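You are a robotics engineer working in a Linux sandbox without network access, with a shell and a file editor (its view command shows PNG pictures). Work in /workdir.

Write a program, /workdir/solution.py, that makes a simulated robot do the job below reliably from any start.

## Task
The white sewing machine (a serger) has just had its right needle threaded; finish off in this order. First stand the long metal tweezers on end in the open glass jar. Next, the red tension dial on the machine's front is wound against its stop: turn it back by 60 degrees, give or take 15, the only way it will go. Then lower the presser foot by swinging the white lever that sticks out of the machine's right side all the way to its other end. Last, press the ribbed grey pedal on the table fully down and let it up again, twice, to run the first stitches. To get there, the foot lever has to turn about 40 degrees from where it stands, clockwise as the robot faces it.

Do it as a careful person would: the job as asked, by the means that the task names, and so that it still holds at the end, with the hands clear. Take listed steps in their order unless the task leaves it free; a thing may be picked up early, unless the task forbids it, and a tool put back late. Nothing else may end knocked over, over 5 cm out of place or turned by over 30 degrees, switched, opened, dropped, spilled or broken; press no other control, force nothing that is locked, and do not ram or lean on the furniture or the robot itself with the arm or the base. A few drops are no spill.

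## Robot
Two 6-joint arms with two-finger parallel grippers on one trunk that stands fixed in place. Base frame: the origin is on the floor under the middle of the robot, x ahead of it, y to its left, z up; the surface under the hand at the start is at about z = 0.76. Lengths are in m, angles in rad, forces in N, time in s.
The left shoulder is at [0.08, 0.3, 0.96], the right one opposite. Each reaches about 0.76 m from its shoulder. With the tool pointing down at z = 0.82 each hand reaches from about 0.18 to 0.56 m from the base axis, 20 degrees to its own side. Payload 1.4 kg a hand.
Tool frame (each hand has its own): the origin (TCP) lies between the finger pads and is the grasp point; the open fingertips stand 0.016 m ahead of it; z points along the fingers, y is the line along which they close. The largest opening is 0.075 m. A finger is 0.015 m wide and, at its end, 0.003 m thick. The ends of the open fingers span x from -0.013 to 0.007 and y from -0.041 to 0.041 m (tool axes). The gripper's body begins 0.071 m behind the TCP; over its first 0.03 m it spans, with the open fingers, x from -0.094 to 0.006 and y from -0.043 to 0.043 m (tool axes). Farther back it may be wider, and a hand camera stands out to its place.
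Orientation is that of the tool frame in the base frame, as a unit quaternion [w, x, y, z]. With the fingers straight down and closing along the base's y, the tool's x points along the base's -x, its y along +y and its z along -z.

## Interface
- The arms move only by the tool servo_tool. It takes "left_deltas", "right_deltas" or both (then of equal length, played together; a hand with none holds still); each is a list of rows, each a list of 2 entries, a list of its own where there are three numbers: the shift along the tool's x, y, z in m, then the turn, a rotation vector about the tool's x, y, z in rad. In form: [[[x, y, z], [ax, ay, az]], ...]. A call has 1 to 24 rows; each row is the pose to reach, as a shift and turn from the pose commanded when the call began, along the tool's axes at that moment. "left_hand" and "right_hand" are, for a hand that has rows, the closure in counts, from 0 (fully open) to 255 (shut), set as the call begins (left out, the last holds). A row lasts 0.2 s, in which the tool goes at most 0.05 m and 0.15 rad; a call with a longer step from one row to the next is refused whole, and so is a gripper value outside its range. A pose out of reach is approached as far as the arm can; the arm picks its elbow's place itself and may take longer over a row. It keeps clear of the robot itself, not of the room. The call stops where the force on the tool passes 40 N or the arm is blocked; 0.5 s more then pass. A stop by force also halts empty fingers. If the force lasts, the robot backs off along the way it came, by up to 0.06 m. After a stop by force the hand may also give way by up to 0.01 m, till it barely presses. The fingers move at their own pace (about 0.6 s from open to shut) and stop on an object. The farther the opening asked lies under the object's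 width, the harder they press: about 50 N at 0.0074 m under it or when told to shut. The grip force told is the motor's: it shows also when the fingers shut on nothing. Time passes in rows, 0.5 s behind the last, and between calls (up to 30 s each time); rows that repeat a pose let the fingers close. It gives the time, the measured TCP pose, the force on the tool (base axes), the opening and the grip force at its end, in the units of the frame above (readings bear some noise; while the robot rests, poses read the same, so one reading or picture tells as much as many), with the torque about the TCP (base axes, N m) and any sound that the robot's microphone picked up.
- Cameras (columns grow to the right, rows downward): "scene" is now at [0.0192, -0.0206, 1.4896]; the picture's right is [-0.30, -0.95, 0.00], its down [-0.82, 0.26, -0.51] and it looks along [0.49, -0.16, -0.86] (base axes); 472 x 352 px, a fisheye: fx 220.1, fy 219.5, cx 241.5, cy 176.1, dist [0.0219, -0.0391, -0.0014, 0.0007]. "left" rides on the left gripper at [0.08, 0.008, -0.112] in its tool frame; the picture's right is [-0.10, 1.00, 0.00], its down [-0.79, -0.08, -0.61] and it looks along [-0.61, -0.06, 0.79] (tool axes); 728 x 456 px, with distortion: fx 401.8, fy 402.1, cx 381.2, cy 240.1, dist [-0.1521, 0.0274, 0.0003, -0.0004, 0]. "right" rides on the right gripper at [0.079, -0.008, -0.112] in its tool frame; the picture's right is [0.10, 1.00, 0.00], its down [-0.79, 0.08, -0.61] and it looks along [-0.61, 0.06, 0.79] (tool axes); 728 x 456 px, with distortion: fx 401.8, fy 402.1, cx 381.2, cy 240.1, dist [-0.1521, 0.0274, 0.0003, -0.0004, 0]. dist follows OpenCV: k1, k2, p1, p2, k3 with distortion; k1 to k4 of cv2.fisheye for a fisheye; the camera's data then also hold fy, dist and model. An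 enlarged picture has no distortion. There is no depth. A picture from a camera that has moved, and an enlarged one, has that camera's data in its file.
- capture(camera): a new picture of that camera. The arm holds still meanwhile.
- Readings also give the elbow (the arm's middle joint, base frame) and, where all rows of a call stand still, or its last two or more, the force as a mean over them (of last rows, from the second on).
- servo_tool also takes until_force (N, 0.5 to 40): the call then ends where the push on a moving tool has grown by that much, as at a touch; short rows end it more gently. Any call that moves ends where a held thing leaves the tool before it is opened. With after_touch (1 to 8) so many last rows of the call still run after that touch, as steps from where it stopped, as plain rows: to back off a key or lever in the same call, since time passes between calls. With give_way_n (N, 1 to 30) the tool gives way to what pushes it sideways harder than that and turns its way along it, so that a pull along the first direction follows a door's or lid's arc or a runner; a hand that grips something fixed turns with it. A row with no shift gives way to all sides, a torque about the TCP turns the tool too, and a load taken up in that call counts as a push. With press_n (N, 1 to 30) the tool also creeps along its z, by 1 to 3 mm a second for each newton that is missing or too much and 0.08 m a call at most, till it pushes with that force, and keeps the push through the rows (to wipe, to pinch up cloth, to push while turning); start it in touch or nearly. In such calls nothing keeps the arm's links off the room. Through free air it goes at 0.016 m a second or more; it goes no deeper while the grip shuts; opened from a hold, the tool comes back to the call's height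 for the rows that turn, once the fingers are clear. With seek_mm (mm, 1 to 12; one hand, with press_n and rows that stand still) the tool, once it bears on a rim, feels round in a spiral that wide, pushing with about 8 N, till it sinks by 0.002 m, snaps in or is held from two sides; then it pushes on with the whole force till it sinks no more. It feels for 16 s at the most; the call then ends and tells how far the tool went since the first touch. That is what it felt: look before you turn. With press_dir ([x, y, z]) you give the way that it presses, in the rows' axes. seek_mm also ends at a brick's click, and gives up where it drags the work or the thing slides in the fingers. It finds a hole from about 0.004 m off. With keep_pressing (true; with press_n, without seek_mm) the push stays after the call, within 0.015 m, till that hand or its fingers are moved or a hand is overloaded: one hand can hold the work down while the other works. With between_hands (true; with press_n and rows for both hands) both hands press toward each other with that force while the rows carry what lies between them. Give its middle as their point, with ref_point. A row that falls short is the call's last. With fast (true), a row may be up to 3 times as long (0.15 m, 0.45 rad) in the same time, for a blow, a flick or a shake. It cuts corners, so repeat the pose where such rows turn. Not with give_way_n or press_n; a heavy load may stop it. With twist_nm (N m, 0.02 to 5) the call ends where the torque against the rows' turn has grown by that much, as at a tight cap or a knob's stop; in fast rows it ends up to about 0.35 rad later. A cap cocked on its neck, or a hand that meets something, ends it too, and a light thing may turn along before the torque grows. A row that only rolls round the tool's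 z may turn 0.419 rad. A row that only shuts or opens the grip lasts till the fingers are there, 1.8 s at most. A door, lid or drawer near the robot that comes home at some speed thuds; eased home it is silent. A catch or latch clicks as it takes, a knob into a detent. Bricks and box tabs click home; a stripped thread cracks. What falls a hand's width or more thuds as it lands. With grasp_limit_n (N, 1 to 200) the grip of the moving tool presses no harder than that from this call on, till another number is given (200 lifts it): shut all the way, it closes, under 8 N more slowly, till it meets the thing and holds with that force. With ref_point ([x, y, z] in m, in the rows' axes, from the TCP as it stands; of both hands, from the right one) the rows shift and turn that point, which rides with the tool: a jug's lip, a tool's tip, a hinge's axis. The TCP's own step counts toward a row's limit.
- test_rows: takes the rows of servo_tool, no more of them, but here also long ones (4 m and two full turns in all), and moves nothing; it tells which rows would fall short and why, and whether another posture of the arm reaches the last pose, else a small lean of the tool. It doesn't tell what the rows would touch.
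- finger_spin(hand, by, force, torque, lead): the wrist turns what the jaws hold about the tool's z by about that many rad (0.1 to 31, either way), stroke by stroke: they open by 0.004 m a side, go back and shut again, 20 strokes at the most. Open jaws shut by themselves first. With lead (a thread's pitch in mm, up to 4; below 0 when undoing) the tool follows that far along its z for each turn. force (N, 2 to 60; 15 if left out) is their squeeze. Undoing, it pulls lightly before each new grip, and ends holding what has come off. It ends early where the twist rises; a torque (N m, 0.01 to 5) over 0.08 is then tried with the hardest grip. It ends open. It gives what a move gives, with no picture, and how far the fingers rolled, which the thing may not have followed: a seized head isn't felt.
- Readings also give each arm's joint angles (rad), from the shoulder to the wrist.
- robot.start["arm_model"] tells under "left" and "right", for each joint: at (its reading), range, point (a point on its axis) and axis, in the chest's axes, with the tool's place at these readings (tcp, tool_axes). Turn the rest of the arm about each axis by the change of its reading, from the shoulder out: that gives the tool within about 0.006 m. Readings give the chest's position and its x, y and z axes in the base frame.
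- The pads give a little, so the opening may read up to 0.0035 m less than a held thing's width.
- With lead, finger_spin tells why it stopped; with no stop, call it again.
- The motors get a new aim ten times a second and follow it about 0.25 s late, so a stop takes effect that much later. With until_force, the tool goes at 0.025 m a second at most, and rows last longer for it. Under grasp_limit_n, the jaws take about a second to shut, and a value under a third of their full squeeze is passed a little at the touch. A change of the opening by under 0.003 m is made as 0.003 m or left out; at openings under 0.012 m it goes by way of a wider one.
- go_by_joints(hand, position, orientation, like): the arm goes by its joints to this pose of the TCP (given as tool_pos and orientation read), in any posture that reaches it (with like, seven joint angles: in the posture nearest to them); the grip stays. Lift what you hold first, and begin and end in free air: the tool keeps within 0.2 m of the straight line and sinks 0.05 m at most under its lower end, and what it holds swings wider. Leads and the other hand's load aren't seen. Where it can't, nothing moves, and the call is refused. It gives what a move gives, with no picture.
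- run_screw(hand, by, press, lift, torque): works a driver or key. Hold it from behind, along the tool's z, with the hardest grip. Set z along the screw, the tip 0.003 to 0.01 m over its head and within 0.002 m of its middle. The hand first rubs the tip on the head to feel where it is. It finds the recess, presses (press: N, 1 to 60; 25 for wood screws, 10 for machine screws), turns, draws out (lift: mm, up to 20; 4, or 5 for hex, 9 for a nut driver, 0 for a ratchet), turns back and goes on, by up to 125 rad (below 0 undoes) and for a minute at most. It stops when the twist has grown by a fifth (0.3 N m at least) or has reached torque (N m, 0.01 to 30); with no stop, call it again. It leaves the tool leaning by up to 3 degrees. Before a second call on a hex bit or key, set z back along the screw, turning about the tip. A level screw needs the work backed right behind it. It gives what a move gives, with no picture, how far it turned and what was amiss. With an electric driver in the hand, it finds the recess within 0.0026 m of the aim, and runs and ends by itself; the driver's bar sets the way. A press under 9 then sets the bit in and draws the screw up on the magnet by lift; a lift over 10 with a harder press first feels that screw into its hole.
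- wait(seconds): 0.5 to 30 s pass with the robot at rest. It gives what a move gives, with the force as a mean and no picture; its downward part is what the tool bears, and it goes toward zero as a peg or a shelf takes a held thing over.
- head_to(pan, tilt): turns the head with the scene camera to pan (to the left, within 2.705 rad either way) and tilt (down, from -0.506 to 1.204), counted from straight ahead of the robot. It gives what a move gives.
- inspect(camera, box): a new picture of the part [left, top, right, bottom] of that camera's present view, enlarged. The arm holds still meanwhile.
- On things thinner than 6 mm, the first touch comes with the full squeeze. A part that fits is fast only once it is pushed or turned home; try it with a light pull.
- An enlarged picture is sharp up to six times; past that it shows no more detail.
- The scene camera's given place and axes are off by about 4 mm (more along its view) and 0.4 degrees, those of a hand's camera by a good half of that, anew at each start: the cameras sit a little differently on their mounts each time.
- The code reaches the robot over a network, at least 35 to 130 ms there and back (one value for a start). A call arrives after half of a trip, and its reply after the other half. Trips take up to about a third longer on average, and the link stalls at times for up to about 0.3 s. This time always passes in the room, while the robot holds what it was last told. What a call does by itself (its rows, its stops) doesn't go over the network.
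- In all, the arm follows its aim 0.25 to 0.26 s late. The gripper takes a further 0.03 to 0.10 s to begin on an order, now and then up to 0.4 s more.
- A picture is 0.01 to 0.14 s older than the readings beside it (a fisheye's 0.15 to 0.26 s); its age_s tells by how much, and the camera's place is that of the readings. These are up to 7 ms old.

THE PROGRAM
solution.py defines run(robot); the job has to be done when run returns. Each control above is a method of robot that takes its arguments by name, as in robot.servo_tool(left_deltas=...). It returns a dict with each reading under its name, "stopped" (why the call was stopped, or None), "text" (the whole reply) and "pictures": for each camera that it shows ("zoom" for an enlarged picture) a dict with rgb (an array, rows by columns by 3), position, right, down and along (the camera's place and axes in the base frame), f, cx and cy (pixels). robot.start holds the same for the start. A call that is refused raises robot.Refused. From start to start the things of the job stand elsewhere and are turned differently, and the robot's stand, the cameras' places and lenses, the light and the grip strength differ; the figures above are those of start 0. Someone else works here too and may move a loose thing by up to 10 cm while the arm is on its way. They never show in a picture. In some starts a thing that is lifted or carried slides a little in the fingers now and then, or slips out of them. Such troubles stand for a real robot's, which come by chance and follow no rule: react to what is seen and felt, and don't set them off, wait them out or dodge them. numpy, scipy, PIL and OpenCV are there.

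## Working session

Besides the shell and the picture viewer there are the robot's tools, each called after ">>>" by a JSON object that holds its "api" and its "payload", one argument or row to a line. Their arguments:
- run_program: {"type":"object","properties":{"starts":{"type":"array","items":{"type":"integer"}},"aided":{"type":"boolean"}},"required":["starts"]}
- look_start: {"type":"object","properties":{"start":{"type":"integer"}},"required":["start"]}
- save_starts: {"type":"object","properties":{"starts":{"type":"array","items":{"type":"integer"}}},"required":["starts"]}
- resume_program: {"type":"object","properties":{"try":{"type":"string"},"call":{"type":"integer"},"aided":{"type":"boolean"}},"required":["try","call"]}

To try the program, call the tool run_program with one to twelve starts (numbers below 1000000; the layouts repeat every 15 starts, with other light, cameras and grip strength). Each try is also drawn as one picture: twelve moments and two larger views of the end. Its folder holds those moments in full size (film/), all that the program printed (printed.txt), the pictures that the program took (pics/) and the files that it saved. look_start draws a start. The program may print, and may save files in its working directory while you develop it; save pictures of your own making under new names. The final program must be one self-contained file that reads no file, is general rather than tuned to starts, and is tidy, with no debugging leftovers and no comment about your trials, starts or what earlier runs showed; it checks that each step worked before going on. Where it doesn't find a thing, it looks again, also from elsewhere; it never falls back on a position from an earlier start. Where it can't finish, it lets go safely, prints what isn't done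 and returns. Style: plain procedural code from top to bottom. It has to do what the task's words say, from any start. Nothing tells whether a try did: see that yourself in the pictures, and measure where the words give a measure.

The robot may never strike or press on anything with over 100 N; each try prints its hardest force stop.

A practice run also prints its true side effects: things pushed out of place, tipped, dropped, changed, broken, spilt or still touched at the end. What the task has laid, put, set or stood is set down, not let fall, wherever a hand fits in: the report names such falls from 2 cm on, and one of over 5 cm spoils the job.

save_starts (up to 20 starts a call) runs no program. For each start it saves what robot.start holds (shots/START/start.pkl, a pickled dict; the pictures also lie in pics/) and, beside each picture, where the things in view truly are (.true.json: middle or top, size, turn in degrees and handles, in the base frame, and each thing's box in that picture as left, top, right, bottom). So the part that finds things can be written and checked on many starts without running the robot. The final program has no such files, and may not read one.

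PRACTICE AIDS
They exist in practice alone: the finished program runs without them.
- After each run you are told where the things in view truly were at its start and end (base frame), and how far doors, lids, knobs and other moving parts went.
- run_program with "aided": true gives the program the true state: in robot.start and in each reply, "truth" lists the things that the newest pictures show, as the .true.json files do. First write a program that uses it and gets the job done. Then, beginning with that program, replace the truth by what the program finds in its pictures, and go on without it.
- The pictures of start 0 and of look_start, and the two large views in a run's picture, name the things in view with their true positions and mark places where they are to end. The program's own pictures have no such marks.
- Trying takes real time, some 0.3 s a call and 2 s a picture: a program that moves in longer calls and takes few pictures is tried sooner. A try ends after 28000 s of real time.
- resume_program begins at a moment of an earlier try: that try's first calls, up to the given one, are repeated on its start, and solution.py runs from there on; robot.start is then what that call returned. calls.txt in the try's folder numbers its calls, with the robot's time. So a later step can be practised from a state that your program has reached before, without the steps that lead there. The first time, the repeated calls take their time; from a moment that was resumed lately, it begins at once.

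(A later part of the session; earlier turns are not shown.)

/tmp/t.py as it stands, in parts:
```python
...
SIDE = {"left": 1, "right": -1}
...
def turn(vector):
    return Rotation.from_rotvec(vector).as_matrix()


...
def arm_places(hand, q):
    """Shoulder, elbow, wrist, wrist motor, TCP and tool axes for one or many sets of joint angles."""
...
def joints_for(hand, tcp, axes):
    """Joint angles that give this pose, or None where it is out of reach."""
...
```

>>> {"api": "run_program", "payload": {
  "starts": [0,7,13],
  "aided": true
}}

```text
start 0: the program ran to its end; ended at 176 s after 102 calls; force stops 0; side effects: none; picture: runs/008_start0/film.png
truly, at the start (base frame, m): tweezers middle [0.293, -0.105, 0.764], turned 79.0 degrees; button jar middle [0.255, 0.153, 0.809], turned -68.0 degrees; foot lever middle [0.662, -0.158, 0.951], turned to 36.0 degrees (shut -8.0, open 36.0); pedal middle [0.442, -0.25, 0.797], turned to -0.0 degrees (shut 0.0, open 12.0); foot control middle [0.442, -0.25, 0.769], turned -90.0 degrees; woven swatch middle [0.44, 0.369, 0.761], its own corners [[0.374, 0.409, 0.761], [0.38, 0.324, 0.761], [0.505, 0.33, 0.761], [0.499, 0.414, 0.761]], 100% lying open; serger plug middle [0.435, -0.435, 0.801], turned -90.0 degrees; woven swatch middle [0.445, 0.484, 0.761], its own corners [[0.386, 0.533, 0.761], [0.379, 0.449, 0.761], [0.503, 0.435, 0.761], [0.51, 0.519, 0.761]], 100% lying open; pin dish middle [0.595, 0.322, 0.771], turned -90.0 degrees; tweezer leg middle [0.297, -0.114, 0.764], turned to -0.0 degrees (shut 0.0, open 5.0); serger cord middle [0.644, -0.31, 0.792]; front cover middle [0.517, -0.08, 0.786], turned to 90.0 degrees (shut 0.0, open 90.0); lint brush middle [0.571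, 0.469, 0.765], turned -85.0 degrees; needle pack middle [0.635, 0.4, 0.763], turned -96.0 degrees; foot control cord middle [0.667, -0.238, 0.788]; thread cone middle [0.662, -0.429, 0.84], turned -20.0 degrees
truly, at the end (base frame, m): tweezers middle [0.297, -0.109, 0.764], turned 79.0 degrees; button jar middle [0.255, 0.153, 0.809], turned -68.0 degrees; foot lever middle [0.662, -0.158, 0.951], turned to 36.0 degrees (shut -8.0, open 36.0); pedal middle [0.442, -0.25, 0.797], turned to -0.0 degrees (shut 0.0, open 12.0); tweezer leg middle [0.301, -0.118, 0.764], turned to -0.0 degrees (shut 0.0, open 5.0); front cover middle [0.517, -0.08, 0.786], turned to 90.0 degrees (shut 0.0, open 90.0); foot control middle [0.442, -0.25, 0.769], turned -90.0 degrees; woven swatch middle [0.44, 0.369, 0.761], its own corners [[0.374, 0.409, 0.761], [0.38, 0.324, 0.761], [0.505, 0.33, 0.761], [0.499, 0.414, 0.761]], 100% lying open; threading lever middle [0.596, -0.05, 0.823], turned to -0.0 degrees (shut 0.0, open 80.0); looper air button middle [0.614, -0.085, 0.86], slid to -0.0 (shut 0.0, open 0.002); needle bar middle [0.621, 0.062, 0.927], slid to 0.0 (shut 0.0, open 0.025); feed dog middle [0.62, 0.065, 0.869], slid to 0.0 (shut -0.003, open 0.003); woven swatch middle [0.445, 0.484, 0.761], its own corners [[0.386, 0.533, 0.761], [0.379, 0.449, 0.761], [0.503, 0.435, 0.761], [0.51, 0.519, 0.761]], 100% lying open; looper fine-tuning knob middle [0.649, -0.035, 0.878], turned to -0.0 degrees (shut -90.0, open 50.0); presser foot middle [0.639, 0.064, 0.892], slid to 0.005 (shut -0.001, open 0.005); pin dish middle [0.595, 0.322, 0.771], turned -90.0 degrees
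truly, parts that move: foot lever turns from -8 (shut) to 36 (open) degrees: 36 at the start, 36 to 36 on the way, 36 at the end; pedal turns from 0 (shut) to 12 (open) degrees: -0 at the start, -0 to -0 on the way, -0 at the end; tweezer leg turns from 0 (shut) to 5 (open) degrees: -0 at the start, -0 to 4.6 on the way, -0 at the end; front cover turns from 0 (shut) to 90 (open) degrees: 90 at the start, 90 to 90 on the way, 90 at the end; red tension dial turns from -60 (shut) to 60 (open) degrees: -60 at the start, -60 to -60 on the way, -60 at the end; looper air button slides from 0 (shut) to 2 (open) mm: -0 at the start, -0 to -0 on the way, -0 at the end; needle bar slides from 0 (shut) to 25 (open) mm: 0 at the start, 0 to 0 on the way, 0 at the end; threading lever turns from 0 (shut) to 80 (open) degrees: -0 at the start, -0 to -0 on the way, -0 at the end

start 7: the program ran to its end; ended at 170 s after 104 calls; force stops 0; side effects: none; picture: runs/008_start7/film.png
truly, at the start (base frame, m): tweezers middle [0.269, -0.26, 0.764], turned 133.0 degrees; button jar middle [0.245, -0.032, 0.809], turned 2.0 degrees; foot lever middle [0.662, -0.208, 0.951], turned to 36.0 degrees (shut -8.0, open 36.0); pedal middle [0.442, -0.3, 0.797], turned to -0.0 degrees (shut 0.0, open 12.0); foot control middle [0.442, -0.3, 0.769], turned -90.0 degrees; woven swatch middle [0.44, 0.319, 0.761], its own corners [[0.374, 0.359, 0.761], [0.38, 0.274, 0.761], [0.505, 0.28, 0.761], [0.499, 0.364, 0.761]], 100% lying open; tweezer leg middle [0.278, -0.262, 0.764], turned to -0.0 degrees (shut 0.0, open 5.0); woven swatch middle [0.445, 0.434, 0.761], its own corners [[0.386, 0.483, 0.761], [0.379, 0.399, 0.761], [0.503, 0.385, 0.761], [0.51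, 0.469, 0.761]], 100% lying open; serger plug middle [0.435, -0.485, 0.801], turned -90.0 degrees; front cover middle [0.517, -0.13, 0.786], turned to 90.0 degrees (shut 0.0, open 90.0); pin dish middle [0.595, 0.272, 0.771], turned -90.0 degrees; lint brush middle [0.571, 0.419, 0.765], turned -85.0 degrees; needle pack middle [0.635, 0.35, 0.763], turned -96.0 degrees; serger cord middle [0.644, -0.36, 0.792]; jersey swatch middle [0.44, 0.544, 0.76], its own corners [[0.375, 0.585, 0.76], [0.379, 0.5, 0.76], [0.504, 0.504, 0.76], [0.5, 0.588, 0.76]], 100% lying open; threading lever middle [0.596, -0.1, 0.823], turned to -0.0 degrees (shut 0.0, open 80.0)
truly, at the end (base frame, m): tweezers middle [0.262, -0.265, 0.764], turned 136.0 degrees; button jar middle [0.245, -0.032, 0.809], turned 2.0 degrees; foot lever middle [0.662, -0.208, 0.951], turned to 36.0 degrees (shut -8.0, open 36.0); pedal middle [0.442, -0.3, 0.797], turned to -0.0 degrees (shut 0.0, open 12.0); tweezer leg middle [0.272, -0.266, 0.764], turned to -0.0 degrees (shut 0.0, open 5.0); foot control middle [0.442, -0.3, 0.769], turned -90.0 degrees; woven swatch middle [0.44, 0.319, 0.761], its own corners [[0.374, 0.359, 0.761], [0.38, 0.274, 0.761], [0.505, 0.28, 0.761], [0.499, 0.364, 0.761]], 100% lying open; serger plug middle [0.435, -0.485, 0.801], turned -90.0 degrees; woven swatch middle [0.445, 0.434, 0.761], its own corners [[0.386, 0.483, 0.761], [0.379, 0.399, 0.761], [0.503, 0.385, 0.761], [0.51, 0.469, 0.761]], 100% lying open; front cover middle [0.517, -0.13, 0.786], turned to 90.0 degrees (shut 0.0, open 90.0); jersey swatch middle [0.44, 0.544, 0.76], its own corners [[0.375, 0.585, 0.76], [0.379, 0.5, 0.76], [0.504, 0.504, 0.76], [0.5, 0.588, 0.76]], 100% lying open; pin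 dish middle [0.595, 0.272, 0.771], turned -90.0 degrees; lint brush middle [0.571, 0.419, 0.765], turned -85.0 degrees; threading lever middle [0.596, -0.1, 0.823], turned to -0.0 degrees (shut 0.0, open 80.0); serger cord middle [0.644, -0.36, 0.792]; stitch length dial middle [0.666, -0.187, 0.89], turned to 0.0 degrees (shut -60.0, open 60.0)
truly, parts that move: foot lever turns from -8 (shut) to 36 (open) degrees: 36 at the start, 36 to 36 on the way, 36 at the end; pedal turns from 0 (shut) to 12 (open) degrees: -0 at the start, -0 to -0 on the way, -0 at the end; tweezer leg turns from 0 (shut) to 5 (open) degrees: -0 at the start, -0 to 4.6 on the way, -0 at the end; front cover turns from 0 (shut) to 90 (open) degrees: 90 at the start, 90 to 90 on the way, 90 at the end; threading lever turns from 0 (shut) to 80 (open) degrees: -0 at the start, -0 to -0 on the way, -0 at the end; red tension dial turns from -60 (shut) to 60 (open) degrees: -60 at the start, -60 to -60 on the way, -60 at the end; stitch length dial turns from -60 (shut) to 60 (open) degrees: 0 at the start, 0 to 0 on the way, 0 at the end; differential feed dial turns from -60 (shut) to 60 (open) degrees: 0 at the start, 0 to 0 on the way, 0 at the end

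start 13: the program ran to its end; ended at 207 s after 110 calls; force stops 0; side effects: none; picture: runs/008_start13/film.png
truly, at the start (base frame, m): tweezers middle [0.42, 0.02, 0.764], turned 45.0 degrees; button jar middle [0.245, 0.196, 0.809], turned 107.0 degrees; pedal middle [0.525, 0.171, 0.797], turned to -0.0 degrees (shut 0.0, open 12.0); front cover middle [0.458, 0.344, 0.786], turned to 90.0 degrees (shut 0.0, open 90.0); threading lever middle [0.492, 0.421, 0.823], turned to -0.0 degrees (shut 0.0, open 80.0); looper fine-tuning knob middle [0.519, 0.469, 0.878], turned to -0.0 degrees (shut -90.0, open 50.0); foot control middle [0.525, 0.171, 0.769], turned -45.0 degrees; stitch length dial middle [0.604, 0.409, 0.89], turned to 0.0 degrees (shut -60.0, open 60.0); serger middle [0.564, 0.49, 1.005], turned -45.0 degrees; foot control cord middle [0.676, 0.339, 0.788]; tweezer leg middle [0.419, 0.01, 0.764], turned to -0.0 degrees (shut 0.0, open 5.0); serger cord middle [0.71, 0.272, 0.792]; serger plug middle [0.651, 0.035, 0.801], turned -45.0 degrees; cherry board top [0.754, 0.205, 0.782], turned -45.0 degrees; thread cone middle [0.806, 0.2, 0.84], turned 25.0 degrees; thread cone middle [0.795, 0.463, 0.849], turned 75.0 degrees
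truly, at the end (base frame, m): tweezers middle [0.42, 0.02, 0.764], turned 45.0 degrees; button jar middle [0.245, 0.196, 0.809], turned 107.0 degrees; foot lever middle [0.615, 0.392, 0.951], turned to 36.0 degrees (shut -8.0, open 36.0); pedal middle [0.525, 0.171, 0.797], turned to -0.0 degrees (shut 0.0, open 12.0); tweezer leg middle [0.419, 0.01, 0.764], turned to -0.0 degrees (shut 0.0, open 5.0); foot control middle [0.525, 0.171, 0.769], turned -45.0 degrees; serger plug middle [0.651, 0.035, 0.801], turned -45.0 degrees; front cover middle [0.458, 0.344, 0.786], turned to 90.0 degrees (shut 0.0, open 90.0); serger cord middle [0.71, 0.272, 0.792]
truly, parts that move: pedal turns from 0 (shut) to 12 (open) degrees: -0 at the start, -0 to -0 on the way, -0 at the end; front cover turns from 0 (shut) to 90 (open) degrees: 90 at the start, 90 to 90 on the way, 90 at the end; threading lever turns from 0 (shut) to 80 (open) degrees: -0 at the start, -0 to -0 on the way, -0 at the end; looper fine-tuning knob turns from -90 (shut) to 50 (open) degrees: -0 at the start, -0 to -0 on the way, -0 at the end; stitch length dial turns from -60 (shut) to 60 (open) degrees: 0 at the start, 0 to 0 on the way, 0 at the end; tweezer leg turns from 0 (shut) to 5 (open) degrees: -0 at the start, -0 to -0 on the way, -0 at the end; foot lever turns from -8 (shut) to 36 (open) degrees: 36 at the start, 36 to 36 on the way, 36 at the end; looper air button slides from 0 (shut) to 2 (open) mm: -0 at the start, -0 to -0 on the way, -0 at the end
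```

```bash
cd /workdir/dev; for s in 0 7 13; do grep -E "touch|shut \[| 0.02 " ../runs/008_start$s/log.txt | cut -c1-110; done; cat p1_head.py p2_geom.py p3_move.py - > /tmp/t.py <<'E'
import pickle
np.set_printoptions(precision=1,suppress=True,linewidth=200)
for s in (0,7):
    D=[d for d in pickle.load(open(f'/workdir/runs/008_start{s}/D.pkl','rb')) if d['tw'] and d['leg']]
    h=D[0]['hand']; Q=np.array([joints_for(h,*d['pose']) for d in D])
    C=np.array([d['tw']['centre'] for d in D]); P=np.array([d['leg']['pivot'] for d in D]); A=np.array([d['leg']['axis'] for d in D])
    def frames(q):
        sh,el,w,m,p,R=arm_places(h,q); return p,R
    def grav(q):
        sh,el,w,m,p,R=arm_places(h,q); com=p+R@[-.04,0,-.12]; e=1e-4; out=[]
        for j in range(6):
            d=np.eye(6)[j]*e; s2,e2,w2,m2,p2,R2=arm_places(h,q+d)
            out.append(-(((p2+R2@[-.04,0,-.12])[:,2]-com[:,2])*1.0+(w2-w)[:,2]*0.9+(e2-el)[:,2]*1.2)/e*9.8)
        return np.array(out).T
    G=grav(Q)
    for name,use in(('none',[]),('offsets',range(6)),('off+sag',range(12)),('off+sag+base',range(17)),('off+gain',[*range(6),*range(17,23)]),('all',range(23))):
        use=list(use)
        def res(y):
            x=np.zeros(23); x[use]=y[9:]
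            p,R=frames(Q+x[:6]+x[6:12]*G+x[17:23]*(Q-Q.mean(0))); Bm=turn([x[12],x[13],0]); o=np.array([.06,.3*SIDE[h],.9])
            p=(p-o)@Bm.T+o+x[14:17]; R=Bm@R
            return np.r_[(p+R@y[:3]-C).ravel(),(p+R@y[3:6]-P).ravel(),((R@y[6:9]-A)*.08).ravel(),x*0.002]
        f=least_squares(res,np.zeros(9+len(use))); x=np.zeros(23); x[use]=f.x[9:]
        r=f.fun[:len(D)*6].reshape(-1,3)
        print(s,len(D),name,'rms mm',np.sqrt((r**2).sum(1).mean()).round(4)*1000,'max',np.linalg.norm(r,axis=1).max().round(4)*1000,'off',np.degrees(x[:6]),'sag',np.degrees(x[6:12]),'base',np.degrees(x[12:14]),x[14:17]*1000,'gain%',x[17:]*100)
E
python3 /tmp/t.py
```

```text
20s 0.02 [-0.0005  0.0015  0.0212] [ 2.1 -0.5  1.4]
22s touch [-0.0006  0.0009  0.0057] [-0.7  0.2  1.4] stopped in row 7 (right hand): the force on the tool chan
24s shut [0.0004 0.0017 0.0053] [1.2 2.  0.1] 0.0012 50.2 []
19s 0.02 [-0.0011 -0.0002  0.019 ] [0.4 1.8 3.1]
21s touch [-0.0012 -0.0006  0.0019] [ 2.9  0.5 -0.5] stopped in row 7 (right hand): the force on the tool chan
24s shut [-0.0021 -0.0003  0.0017] [-1.6  0.6  0.8] 0.002 50.1 []
23s 0.02 [-0.     -0.0006  0.0205] [ 0.1 -1.4  1.9]
25s touch [-0.0015  0.0012  0.0143] [-0.4  2.3  0.2] stopped in row 3 (left hand): the force on the tool chang
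28s shut [-0.0025  0.0025  0.0146] [-2.4  2.4 -0.5] 0.0 44.0 []
0 30 none rms mm 14.9 max 37.3 off [0. 0. 0. 0. 0. 0.] sag [0. 0. 0. 0. 0. 0.] base [0. 0.] [0. 0. 0.] gain% [0. 0. 0. 0. 0. 0.]
0 30 offsets rms mm 5.5 max 9.799999999999999 off [-2.1  2.2 -1.5  2.6 -3.2  0. ] sag [0. 0. 0. 0. 0. 0.] base [0. 0.] [0. 0. 0.] gain% [0. 0. 0. 0. 0. 0.]
0 30 off+sag rms mm 5.0 max 9.1 off [-2.   2.7 -3.6  2.3 -3.2  0. ] sag [ 0.  -0.1  0.4  1.   0.9 12.3] base [0. 0.] [0. 0. 0.] gain% [0. 0. 0. 0. 0. 0.]
0 30 off+sag+base rms mm 1.8 max 3.7 off [-1.1  0.   0.5  3.4 -3.2  0. ] sag [0.  0.1 0.  0.6 1.8 7.2] base [-0.3 -1. ] [16.6 -1.6 -2. ] gain% [0. 0. 0. 0. 0. 0.]
0 30 off+gain rms mm 4.8999999999999995 max 9.299999999999999 off [-1.9  2.6 -1.9  3.2 -3.2 -0. ] sag [0. 0. 0. 0. 0. 0.] base [0. 0.] [0. 0. 0.] gain% [-1.6 -1.7 -0.7 -1.2 -0.3  0.9]
0 30 all rms mm 1.8 max 3.7 off [-1.1  0.4  0.3  3.4 -3.3 -0. ] sag [ 0.  -0.   0.   0.6  1.5  7.4] base [-0.4 -1. ] [16.1 -2.  -2.2] gain% [-0.3  0.4 -0.2 -0.1 -0.2  0. ]
7 30 none rms mm 17.1 max 34.8 off [0. 0. 0. 0. 0. 0.] sag [0. 0. 0. 0. 0. 0.] base [0. 0.] [0. 0. 0.] gain% [0. 0. 0. 0. 0. 0.]
7 30 offsets rms mm 9.799999999999999 max 23.5 off [-1.1  3.4 -2.2  3.4 -0.1  0. ] sag [0. 0. 0. 0. 0. 0.] base [0. 0.] [0. 0. 0.] gain% [0. 0. 0. 0. 0. 0.]
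7 30 off+sag rms mm 8.0 max 19.2 off [-0.9  5.9 -4.5  3.7 -0.1  0. ] sag [-0.  -0.4  0.3  0.8 -0.5 24.4] base [0. 0.] [0. 0. 0.] gain% [0. 0. 0. 0. 0. 0.]
7 30 off+sag+base rms mm 1.3 max 2.6 off [ 0.  -0.3  1.1  4.8  0.6 -0. ] sag [-0.   0.1  0.   0.5  1.1  8.5] base [-0.3 -1. ] [24.7  3.4 -4.5] gain% [0. 0. 0. 0. 0. 0.]
7 30 off+gain rms mm 4.8999999999999995 max 9.299999999999999 off [-0.5  4.4 -3.   4.4  0.3 -0. ] sag [0. 0. 0. 0. 0. 0.] base [0. 0.] [0. 0. 0.] gain% [-5.1 -5.8 -0.4 -1.4 -0.6  2.6]
7 30 all rms mm 1.2 max 2.4 off [ 0.1 -0.9  1.4  4.8  0.6  0. ] sag [ 0.   0.2 -0.1  0.7  0.2 14.7] base [-0.3 -1.1] [23.9  2.7 -4.9] gain% [-0.3 -2.2  0.3  0.3 -0.5  0.4]
```

```bash
cd /workdir && ls dev runs && cat dev/p1_head.py dev/p2_geom.py
```

```text
dev:
common.py
devutil.py
e1.py
e2.py
e3.py
e4.py
layouts.py
lib0.py
mont.py
p1_head.py
p2_geom.py
p3_move.py
p4_cam.py
p5_plan.py

runs:
002_start1
003_start0
004_start0
005_start1
005_start10
005_start12
005_start13
005_start2
005_start4
005_start5
005_start8
006_start9
007_start0
007_start4
008_start0
008_start13
008_start7
"""Finish off at the serger: tweezers into the jar, red dial back, foot lever down, pedal twice.

The head camera finds the things; the hand cameras and touch do the fine work, since the arms'
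readings are a few millimetres and degrees off.
"""
import cv2
import numpy as np
from scipy.optimize import least_squares
from scipy.spatial.transform import Rotation

UP = np.array([0.0, 0.0, 1.0])
TABLE = 0.76

# The arms: link lengths, joint ranges and balls (x, y, z, radius in tool axes) that cover a hand.
SIDE = {"left": 1, "right": -1}
UPPER_ARM, FOREARM, WRIST, FOREARM_BEND = 0.264, 0.2523, 0.074, 0.240
WRIST_TO_TCP = np.array([0.044, 0.0, 0.165])
JOINT_LOW = np.array([-2.58, -1.535, 0.035, -1.535, 0.035, -2.059])
JOINT_HIGH = np.array([3.01, 2.059, 3.054, 1.535, 3.106, 2.059])
FOLDED = np.array([0.0, -0.9, 2.62, 0.35, np.pi / 2, 0.0])
FINGER_BALLS = np.array([[0, 0, 0.005, 0.012], [-0.012, 0, -0.022, 0.02]])
HAND_BALLS = np.array([
    [-0.02, 0, -0.05, 0.028], [-0.076, 0.018, -0.064, 0.02], [-0.076, -0.018, -0.064, 0.02],
    [-0.044, 0.02, -0.08, 0.033], [-0.044, -0.02, -0.08, 0.033], [-0.044, 0, -0.125, 0.035],
    [-0.044, 0, -0.165, 0.04], [0.035, 0, -0.122, 0.012], [0.087, 0, -0.121, 0.018]])
FINGERTIP = 0.016
ROBOT_BOXES = [([-0.11, -0.40, 0.865], [0.155, 0.40, 0.895]), ([-0.12, -0.05, 0.0], [-0.02, 0.05, 1.6])]

# The serger in its own axes: from the red dial's face, x into the machine, y to the left, z up.
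DIAL_HEIGHT = 0.266
DIAL_RADIUS, DIAL_LENGTH = 0.0088, 0.014
DIAL_PLACES = {"red": 0.0, "green": -0.0263, "yellow": -0.0527, "blue": -0.079}
LEVER_PIVOT = np.array([0.079, -0.113, -0.102])
LEVER_UP, LEVER_DOWN = np.radians(36), np.radians(80)
MACHINE_BOXES = [
    ([0.0, -0.11, -0.27], [0.35, 0.19, 0.06]),          # body
    ([0.05, -0.135, -0.27], [0.35, 0.0, -0.045]),       # knobs and handwheel on its side
    ([-0.09, 0.045, -0.27], [0.02, 0.19, -0.15]),       # bed
    ([-0.18, -0.115, -0.27], [0.02, -0.025, -0.215]),   # open front cover
    ([-0.07, -0.115, -0.27], [0.02, 0.05, -0.21]),
    ([-0.2, -0.46, -0.27], [-0.1, -0.365, -0.24]),      # socket
    ([-0.17, -0.432, -0.27], [-0.1, -0.394, -0.203]),   # plug
    ([0.04, -0.48, -0.27], [0.35, -0.36, -0.12]),       # thread cones
    ([-1.5, -1.0, -1.0], [1.0, -0.48, 1.0])]            # window side

TWEEZERS_LENGTH = 0.15
JAR_RADIUS, JAR_HEIGHT, JAR_FLOOR, RIM_RADIUS = 0.036, 0.098, 0.007, 0.030

now = {}      # the newest readings
world = {}    # what has been found so far


# ---------------------------------------------------------------- geometry

def unit(v):
    return np.asarray(v, float) / np.linalg.norm(v)


def turn(vector):
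    return Rotation.from_rotvec(vector).as_matrix()


def turn_about(axis, angles):
    return turn(np.multiply.outer(angles, np.eye(3)[axis]))


def turn_between(axes_from, axes_to):
    return Rotation.from_matrix(axes_from.T @ axes_to).as_rotvec()


def level(angle):
    return np.array([np.cos(angle), np.sin(angle), 0.0])


def at_machine(point):
    return world["dial"] + np.asarray(point) @ world["axes"].T


def arm_places(hand, q):
    """Shoulder, elbow, wrist, wrist motor, TCP and tool axes for one or many sets of joint angles."""
    s = SIDE[hand]
    q = np.moveaxis(np.asarray(q, float), -1, 0)
    yaw = turn_about(2, -s * q[0])
    shoulder = np.array([0.06, 0.3 * s, 0.96]) + 0.02 * yaw[..., 0]
    elbow = shoulder + UPPER_ARM * (yaw @ turn_about(1, q[1]))[..., 2]
    wrist = elbow + FOREARM * (yaw @ turn_about(1, q[1] + q[2] - FOREARM_BEND))[..., 2]
    pitched = yaw @ turn_about(1, q[1] + q[2] + q[3])
    knuckle = wrist + WRIST * pitched[..., 2]
    axes = pitched @ turn_about(0, -s * (q[4] - np.pi / 2)) @ turn_about(2, -s * q[5])
    return shoulder, elbow, wrist, knuckle - 0.055 * pitched[..., 0], knuckle + axes @ WRIST_TO_TCP, axes


def joints_for(hand, tcp, axes):
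    """Joint angles that give this pose, or None where it is out of reach."""
    s = SIDE[hand]
    knuckle = tcp - axes @ WRIST_TO_TCP - [0.06, 0.3 * s, 0.96]
    yaw = np.arctan2(knuckle[1], knuckle[0])
    local = turn_about(2, -yaw) @ axes
    pitch = np.arctan2(local[0, 2], local[2, 2]) % (2 * np.pi)
    out = np.hypot(knuckle[0], knuckle[1]) - 0.02 - WRIST * np.sin(pitch)
    high = knuckle[2] - WRIST * np.cos(pitch)
    cos_elbow = (out ** 2 + high ** 2 - UPPER_ARM ** 2 - FOREARM ** 2) / (2 * UPPER_ARM * FOREARM)
    if abs(cos_elbow) > 0.975:
        return None
    elbow = np.arccos(cos_elbow)
    lean = np.arctan2(out, high) - np.arctan2(FOREARM * np.sin(elbow), UPPER_ARM + FOREARM * cos_elbow)
    q = np.array([-s * yaw, lean, elbow + FOREARM_BEND, pitch - lean - elbow - FOREARM_BEND,
                  np.pi / 2 + s * np.arcsin(np.clip(local[1, 2], -1, 1)), -s * np.arctan2(local[1, 0], local[1, 1])])
    return q if joint_room(q) > 0 else None


def joint_room(q):
    return min(np.min(q - JOINT_LOW), np.min(JOINT_HIGH - q))


def arm_balls(hand, q, tool_balls):
    """Middles and radii of balls that cover the arm; the tool's balls come first."""
    shoulder, elbow, wrist, motor, tcp, axes = arm_places(hand, np.atleast_2d(q))
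    tool = tcp[:, None] + np.einsum("nij,kj->nki", axes, tool_balls[:, :3])
    share = np.linspace(0, 1, 6)[None, :, None]
    forearm = wrist[:, None] + share * (elbow - wrist)[:, None]
    upper_arm = elbow[:, None] + share[:, 1:] * (shoulder - elbow)[:, None]
    radii = np.r_[tool_balls[:, 3], 0.04, 0.045, [0.035] * 4, 0.05, [0.033] * 4, 0.05]
    return np.concatenate([tool, motor[:, None], forearm, upper_arm], axis=1), radii


def box_distance(points, low, high):
    outside = np.maximum(np.array(low) - points, points - np.array(high))
    return np.linalg.norm(np.maximum(outside, 0), axis=-1) + np.minimum(outside.max(axis=-1), 0)


def clearance(hand, q, tool_balls):
    """The least room between the arm at these joint angles and all that is known to be about."""
    balls, radii = arm_balls(hand, q, tool_balls)
    count = len(tool_balls)
    room = [balls[..., 2] - TABLE]
    local = (balls - world["dial"]) @ world["axes"]
    room += [box_distance(local, low, high) for low, high in MACHINE_BOXES]
    if "pedal" in world:
        local = (balls - world["pedal"][0]) @ world["pedal"][1]
        room.append(box_distance(local, [-0.07, -0.047, -0.05], [0.07, 0.047, 0.003]))
    if "jar" in world:
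        top = world["jar"][2] + (0.05 if world.get("jar_filled") else 0.0)
        aside = np.linalg.norm(balls[..., :2] - world["jar"][:2], axis=-1) - JAR_RADIUS
        aside -= 0.02 * bool(world.get("jar_filled"))
        room.append(box_distance(np.stack([aside, balls[..., 2]], axis=-1), [-1, 0], [0, top]))
    least = (np.min(room, axis=0) - radii).min()
    for low, high in ROBOT_BOXES:
        least = min(least, (box_distance(balls[:, :-2], low, high) - radii[:-2]).min())
    own = np.linalg.norm(balls[:, :count, None] - balls[:, None, count + 4:], axis=-1)
    least = min(least, (own - radii[:count, None] - radii[count + 4:]).min())
    other = "left" if hand == "right" else "right"
    others, other_radii = arm_balls(other, joints(other), np.vstack([FINGER_BALLS, HAND_BALLS]))
    between = np.linalg.norm(balls[:, :, None] - others[0], axis=-1) - radii[:, None] - other_radii
    return min(least, between.min())


def pose_room(hand, poses, tool_balls=HAND_BALLS):
    """How comfortable a series of poses is: above 0 it can be done, from 1 on with ease."""
    qs = [joints_for(hand, *pose) for pose in poses]
    if any(q is None for q in qs):
        return -1.0
    return min(min(joint_room(q) - 0.04 for q in qs) / 0.2, (clearance(hand, qs, tool_balls) - 0.008) / 0.025, 1.0)


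def joint_line(q_from, q_to):
    return np.linspace(q_from, q_to, int(np.abs(q_to - q_from).max() / 0.04) + 2)


def free_way(hand, q_from, q_to, tool_balls):
    """Joint angles along a way through free air, by one stop-over if need be; None if there is none."""
    ends = min(clearance(hand, q_from, tool_balls), clearance(hand, q_to, tool_balls))
    need = min(0.025, ends - 0.004)
    direct = joint_line(q_from, q_to)
    if clearance(hand, direct, tool_balls) >= need:
        return direct
    chance = np.random.default_rng(0)
    stops = (q_from + chance.random((600, 1)) * (q_to - q_from)
             + chance.normal(size=(600, 6)) * chance.random((600, 1)) * 0.8)
    lengths = np.linalg.norm(stops - q_from, axis=1) + np.linalg.norm(stops - q_to, axis=1)
    for stop in stops[np.argsort(lengths)]:
        if joint_room(stop) > 0.1 and stop[2] > 0.5 and clearance(hand, stop, tool_balls) >= need:
            way = np.vstack([joint_line(q_from, stop), joint_line(stop, q_to)[1:]])
            if clearance(hand, way, tool_balls) >= need:
                return way
    return None
```

```bash
cd /workdir && cat dev/p3_move.py dev/p4_cam.py dev/p5_plan.py dev/devutil.py
```

```text
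# ---------------------------------------------------------------- moving

def call(control, **arguments):
    reply = control(**arguments)
    now.update(reply)
    return reply


def pose(hand):
    w, x, y, z = now[hand + "_orientation"]
    return np.array(now[hand + "_tool_pos"]), Rotation.from_quat([x, y, z, w]).as_matrix()


def joints(hand):
    return np.delete(np.array(now[hand + "_joint angles"], float), 2)


def force(hand):
    return np.array(now[hand + "_ft_force"])


def play(robot, hand, poses, start=None, **options):
    """One call through these poses, which are counted from `start` (the present pose if left out)."""
    tcp, axes = start or pose(hand)
    rows = [[(axes.T @ (p - tcp)).tolist(), turn_between(axes, a).tolist()] for p, a in poses]
    return call(robot.servo_tool, **{hand + "_deltas": rows}, **options)


def line(start, end, step):
    spin = turn_between(start[1], end[1])
    count = int(np.clip(np.ceil(max(np.linalg.norm(end[0] - start[0]) / step, np.linalg.norm(spin) / 0.1)), 1, 24))
    return [(start[0] + (end[0] - start[0]) * k / count, start[1] @ turn(spin * k / count))
            for k in range(1, count + 1)]


def move(robot, hand, tcp, axes, step=0.02, **options):
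    return play(robot, hand, line(pose(hand), (tcp, axes), step), **options)


def settle(robot, hand, tcp, axes, within=0.002, step=0.02):
    """Go straight to a pose, adding what is missing until the sticking joints have got there."""
    for _ in range(12):
        here, turned = pose(hand)
        if np.linalg.norm(tcp - here) < within and np.linalg.norm(turn_between(turned, axes)) < 10 * within + 0.01:
            return
        if move(robot, hand, tcp, axes, step)["stopped"] and np.linalg.norm(tcp - pose(hand)[0]) > 0.02:
            raise RuntimeError(f"the {hand} arm was stopped: {now['stopped']}")


def set_opening(robot, hand, opening, **options):
    closure = int(round(255 * (1 - opening / 0.075)))
    return play(robot, hand, [pose(hand)] * 4, **{hand + "_hand": closure}, **options)


def travel(robot, hand, q_to, load=()):
    """Go through free air to these joint angles; `load` holds balls that cover what the hand carries."""
    way = free_way(hand, joints(hand), q_to, np.vstack([FINGER_BALLS, HAND_BALLS, *load]))
    if way is None:
        raise RuntimeError(f"no free way for the {hand} arm")
    poses = list(zip(*arm_places(hand, way)[4:]))
    rows = [poses[0]]
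    for previous, coming in zip(poses[1:], poses[2:]):
        if np.linalg.norm(coming[0] - rows[-1][0]) > 0.04 or np.linalg.norm(turn_between(rows[-1][1], coming[1])) > 0.13:
            rows.append(previous)
    rows.append(poses[-1])
    for first in range(0, len(rows) - 1, 24):
        if play(robot, hand, rows[first + 1:first + 25], start=rows[first])["stopped"]:
            raise RuntimeError(f"the {hand} arm was stopped: {now['stopped']}")
    settle(robot, hand, *poses[-1], within=0.008)


# ---------------------------------------------------------------- cameras

def camera_axes(picture):
    return np.array([picture["right"], picture["down"], picture["along"]], float)


def project(picture, points):
    """Pixels at which points of the base frame show in a picture."""
    x, y, z = np.moveaxis((np.asarray(points, float) - picture["position"]) @ camera_axes(picture).T, -1, 0)
    if picture.get("model") == "fisheye":
        aside = np.hypot(x, y) + 1e-12
        angle = np.arctan2(aside, z)
        scale = angle * np.polyval([*picture["dist"][::-1], 1], angle ** 2) / aside
    else:
        scale = 1 / np.maximum(z, 1e-3)
        if picture.get("model") == "radial":
            scale = scale * np.polyval([picture["dist"][1], picture["dist"][0], 1], (x * x + y * y) * scale ** 2)
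    return np.stack([picture["cx"] + picture["f"] * x * scale,
                     picture["cy"] + picture.get("fy", picture["f"]) * y * scale], axis=-1)


def head_view(robot, point):
    """Turn the head to a point and take the wide picture."""
    x, y, z = np.asarray(point) - [0.02, 0.0, 1.5]
    call(robot.head_to, pan=float(np.arctan2(y, x)), tilt=float(min(1.2, np.arctan2(-z, np.hypot(x, y)))))
    call(robot.wait, seconds=0.5)
    return call(robot.capture, camera="scene")["pictures"]["scene"]


def enlarged(robot, camera, wide, point, reach):
    """An enlarged picture that shows about `reach` metres to each side of a point."""
    height, width = wide["rgb"].shape[:2]
    half = min(wide["f"] * reach / np.linalg.norm(point - wide["position"]), height / 2 - 1)
    u, v = np.clip(project(wide, point), half, [width - half - 1, height - half - 1])
    box = [int(round(edge)) for edge in (u - half, v - half, u + half, v + half)]
    return call(robot.inspect, camera=camera, box=box)["pictures"]["zoom"]


def head_look(robot, point, reach):
    return enlarged(robot, "scene", head_view(robot, point), point, reach)


def grip_axes(along, facing, tilt):
    """Tool axes for gripping something level that runs `along` from the fingers, to their `facing` side of x."""
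    z = -UP * np.cos(tilt) + along * np.sin(tilt)
    x = facing * (along * np.cos(tilt) + UP * np.sin(tilt))
    return np.column_stack([x, np.cross(z, x), z])


def pick_poses(end, along, facing, tilt):
    """The pose over the tweezers and the one that takes them by this end, the fingertips on the table."""
    axes = grip_axes(along, facing, tilt)
    tcp = end + along * GRIP_FROM_END - axes @ [0, 0, FINGERTIP - 0.004]
    tcp[2] = TABLE + FINGERTIP * np.cos(tilt) + 0.005 * np.sin(tilt)
    return [(tcp + UP * rise, axes) for rise in (0.13, 0.06, 0.0)]


def place_poses(tip, along, heading, lean):
    """Poses that hold the tip (tool axes) over the jar, in its mouth and on its floor."""
    down = -UP * np.cos(lean) - level(heading) * np.sin(lean)
    ahead = level(heading) * np.cos(lean) - UP * np.sin(lean)
    fingers = unit(UP - along * along[2])
    axes = np.column_stack([down, ahead, np.cross(down, ahead)]) @ np.array([along, fingers, np.cross(along, fingers)])
    middle = world["jar"] - UP * 0.03
    return [(middle + down * depth / np.cos(lean) - axes @ tip, axes)
            for depth in (-0.06, 0.0, JAR_HEIGHT - JAR_FLOOR - 0.03)]


def plan_place(hand, tip, along):
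    """The best way to stand what the hand holds in the jar: its worth and its poses."""
    best = (-1.0, None)
    for heading in np.radians(np.arange(0, 360, 15)):
        for lean in np.radians([10, 20]):
            poses = place_poses(tip, along, heading, lean)
            room = pose_room(hand, poses)
            if room > 0:
                worth = room + 0.5 * jar_in_view(hand, poses[0]) - 0.3 * lean
                best = max(best, (worth, poses), key=lambda choice: choice[0])
    return best


def jar_in_view(hand, hand_pose):
    """The share of the jar's rim that the head camera sees past the arm."""
    rim = world["jar"] + RIM_RADIUS * np.array([level(a) for a in np.arange(12) * np.pi / 6])
    balls, radii = arm_balls(hand, joints_for(hand, *hand_pose), np.vstack([FINGER_BALLS, HAND_BALLS]))
    return 1 - hidden(np.array([0.01, 0, 1.49]), rim, balls[0], radii + 0.005).mean()


def hidden(eye, points, balls, radii):
    rays = points - eye
    reach = np.linalg.norm(rays, axis=-1, keepdims=True)
    ahead = (rays / reach) @ (balls - eye).T
    return ((np.sum((balls - eye) ** 2, axis=1) - ahead ** 2 < radii ** 2) & (ahead > 0) & (ahead < reach)).any(axis=-1)


def plan_pick(joint, along):
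    """Choose the hand and the grip with which the tweezers can be both taken and stood in the jar."""
    choices = []
    for hand in SIDE:
        for facing, tilt in ((1, 0.0), (1, 0.25), (-1, 0.0), (-1, 0.35)):
            for tips_down in (True, False):
                end, way = (joint, along) if tips_down else (joint + along * TWEEZERS_LENGTH, -along)
                poses = pick_poses(end, way, facing, tilt)
                room = pose_room(hand, poses)
                if room > 0:
                    tcp, axes = poses[-1]
                    worth, _ = plan_place(hand, axes.T @ (end + way * TWEEZERS_LENGTH - tcp), axes.T @ way)
                    if worth > 0:
                        choices.append((min(room + 0.5, worth) + 0.8 * tips_down, hand, facing, tilt, tips_down, room, worth))
    return sorted(choices, reverse=True)

GRIP_FROM_END = 0.022
import json,pickle
LOG=[]
np.set_printoptions(precision=4,suppress=True,linewidth=200)
def log(*a): LOG.append(f"{now.get('time',0):.0f}s "+' '.join(str(x) for x in a)); open('log.txt','w').write('\n'.join(LOG)+'\n')
def things(r):
    t=r.get('truth',[]); t=t['things'] if isinstance(t,dict) else t
    return {x['name']:x for x in t}
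def extra(r): return [l for l in r['text'].split('\n') if not l.startswith(('left','right','chest','head','time'))]
def set_truth(T):
    a=np.array(T['pedal']['axis']); yaw=np.round(np.arctan2(-a[0],a[1])/(np.pi/4))*np.pi/4
    M=turn_about(2,yaw); o=np.array(T['pedal']['pivot'])-M@[0.38,-0.25,0.778]
    world.update(axes=M,dial=o+M@[0.584,-0.022,1.026],pedal=(np.array(T['pedal']['centre'])+[0,0,.005],M@turn_about(1,-0.21)),jar=np.r_[T['button jar']['centre'][:2],0.858])
def true_tweezers(T):
    u=level(np.radians(T['tweezers']['yaw'])); return np.array(T['tweezers']['centre'])-u*0.075,u
```

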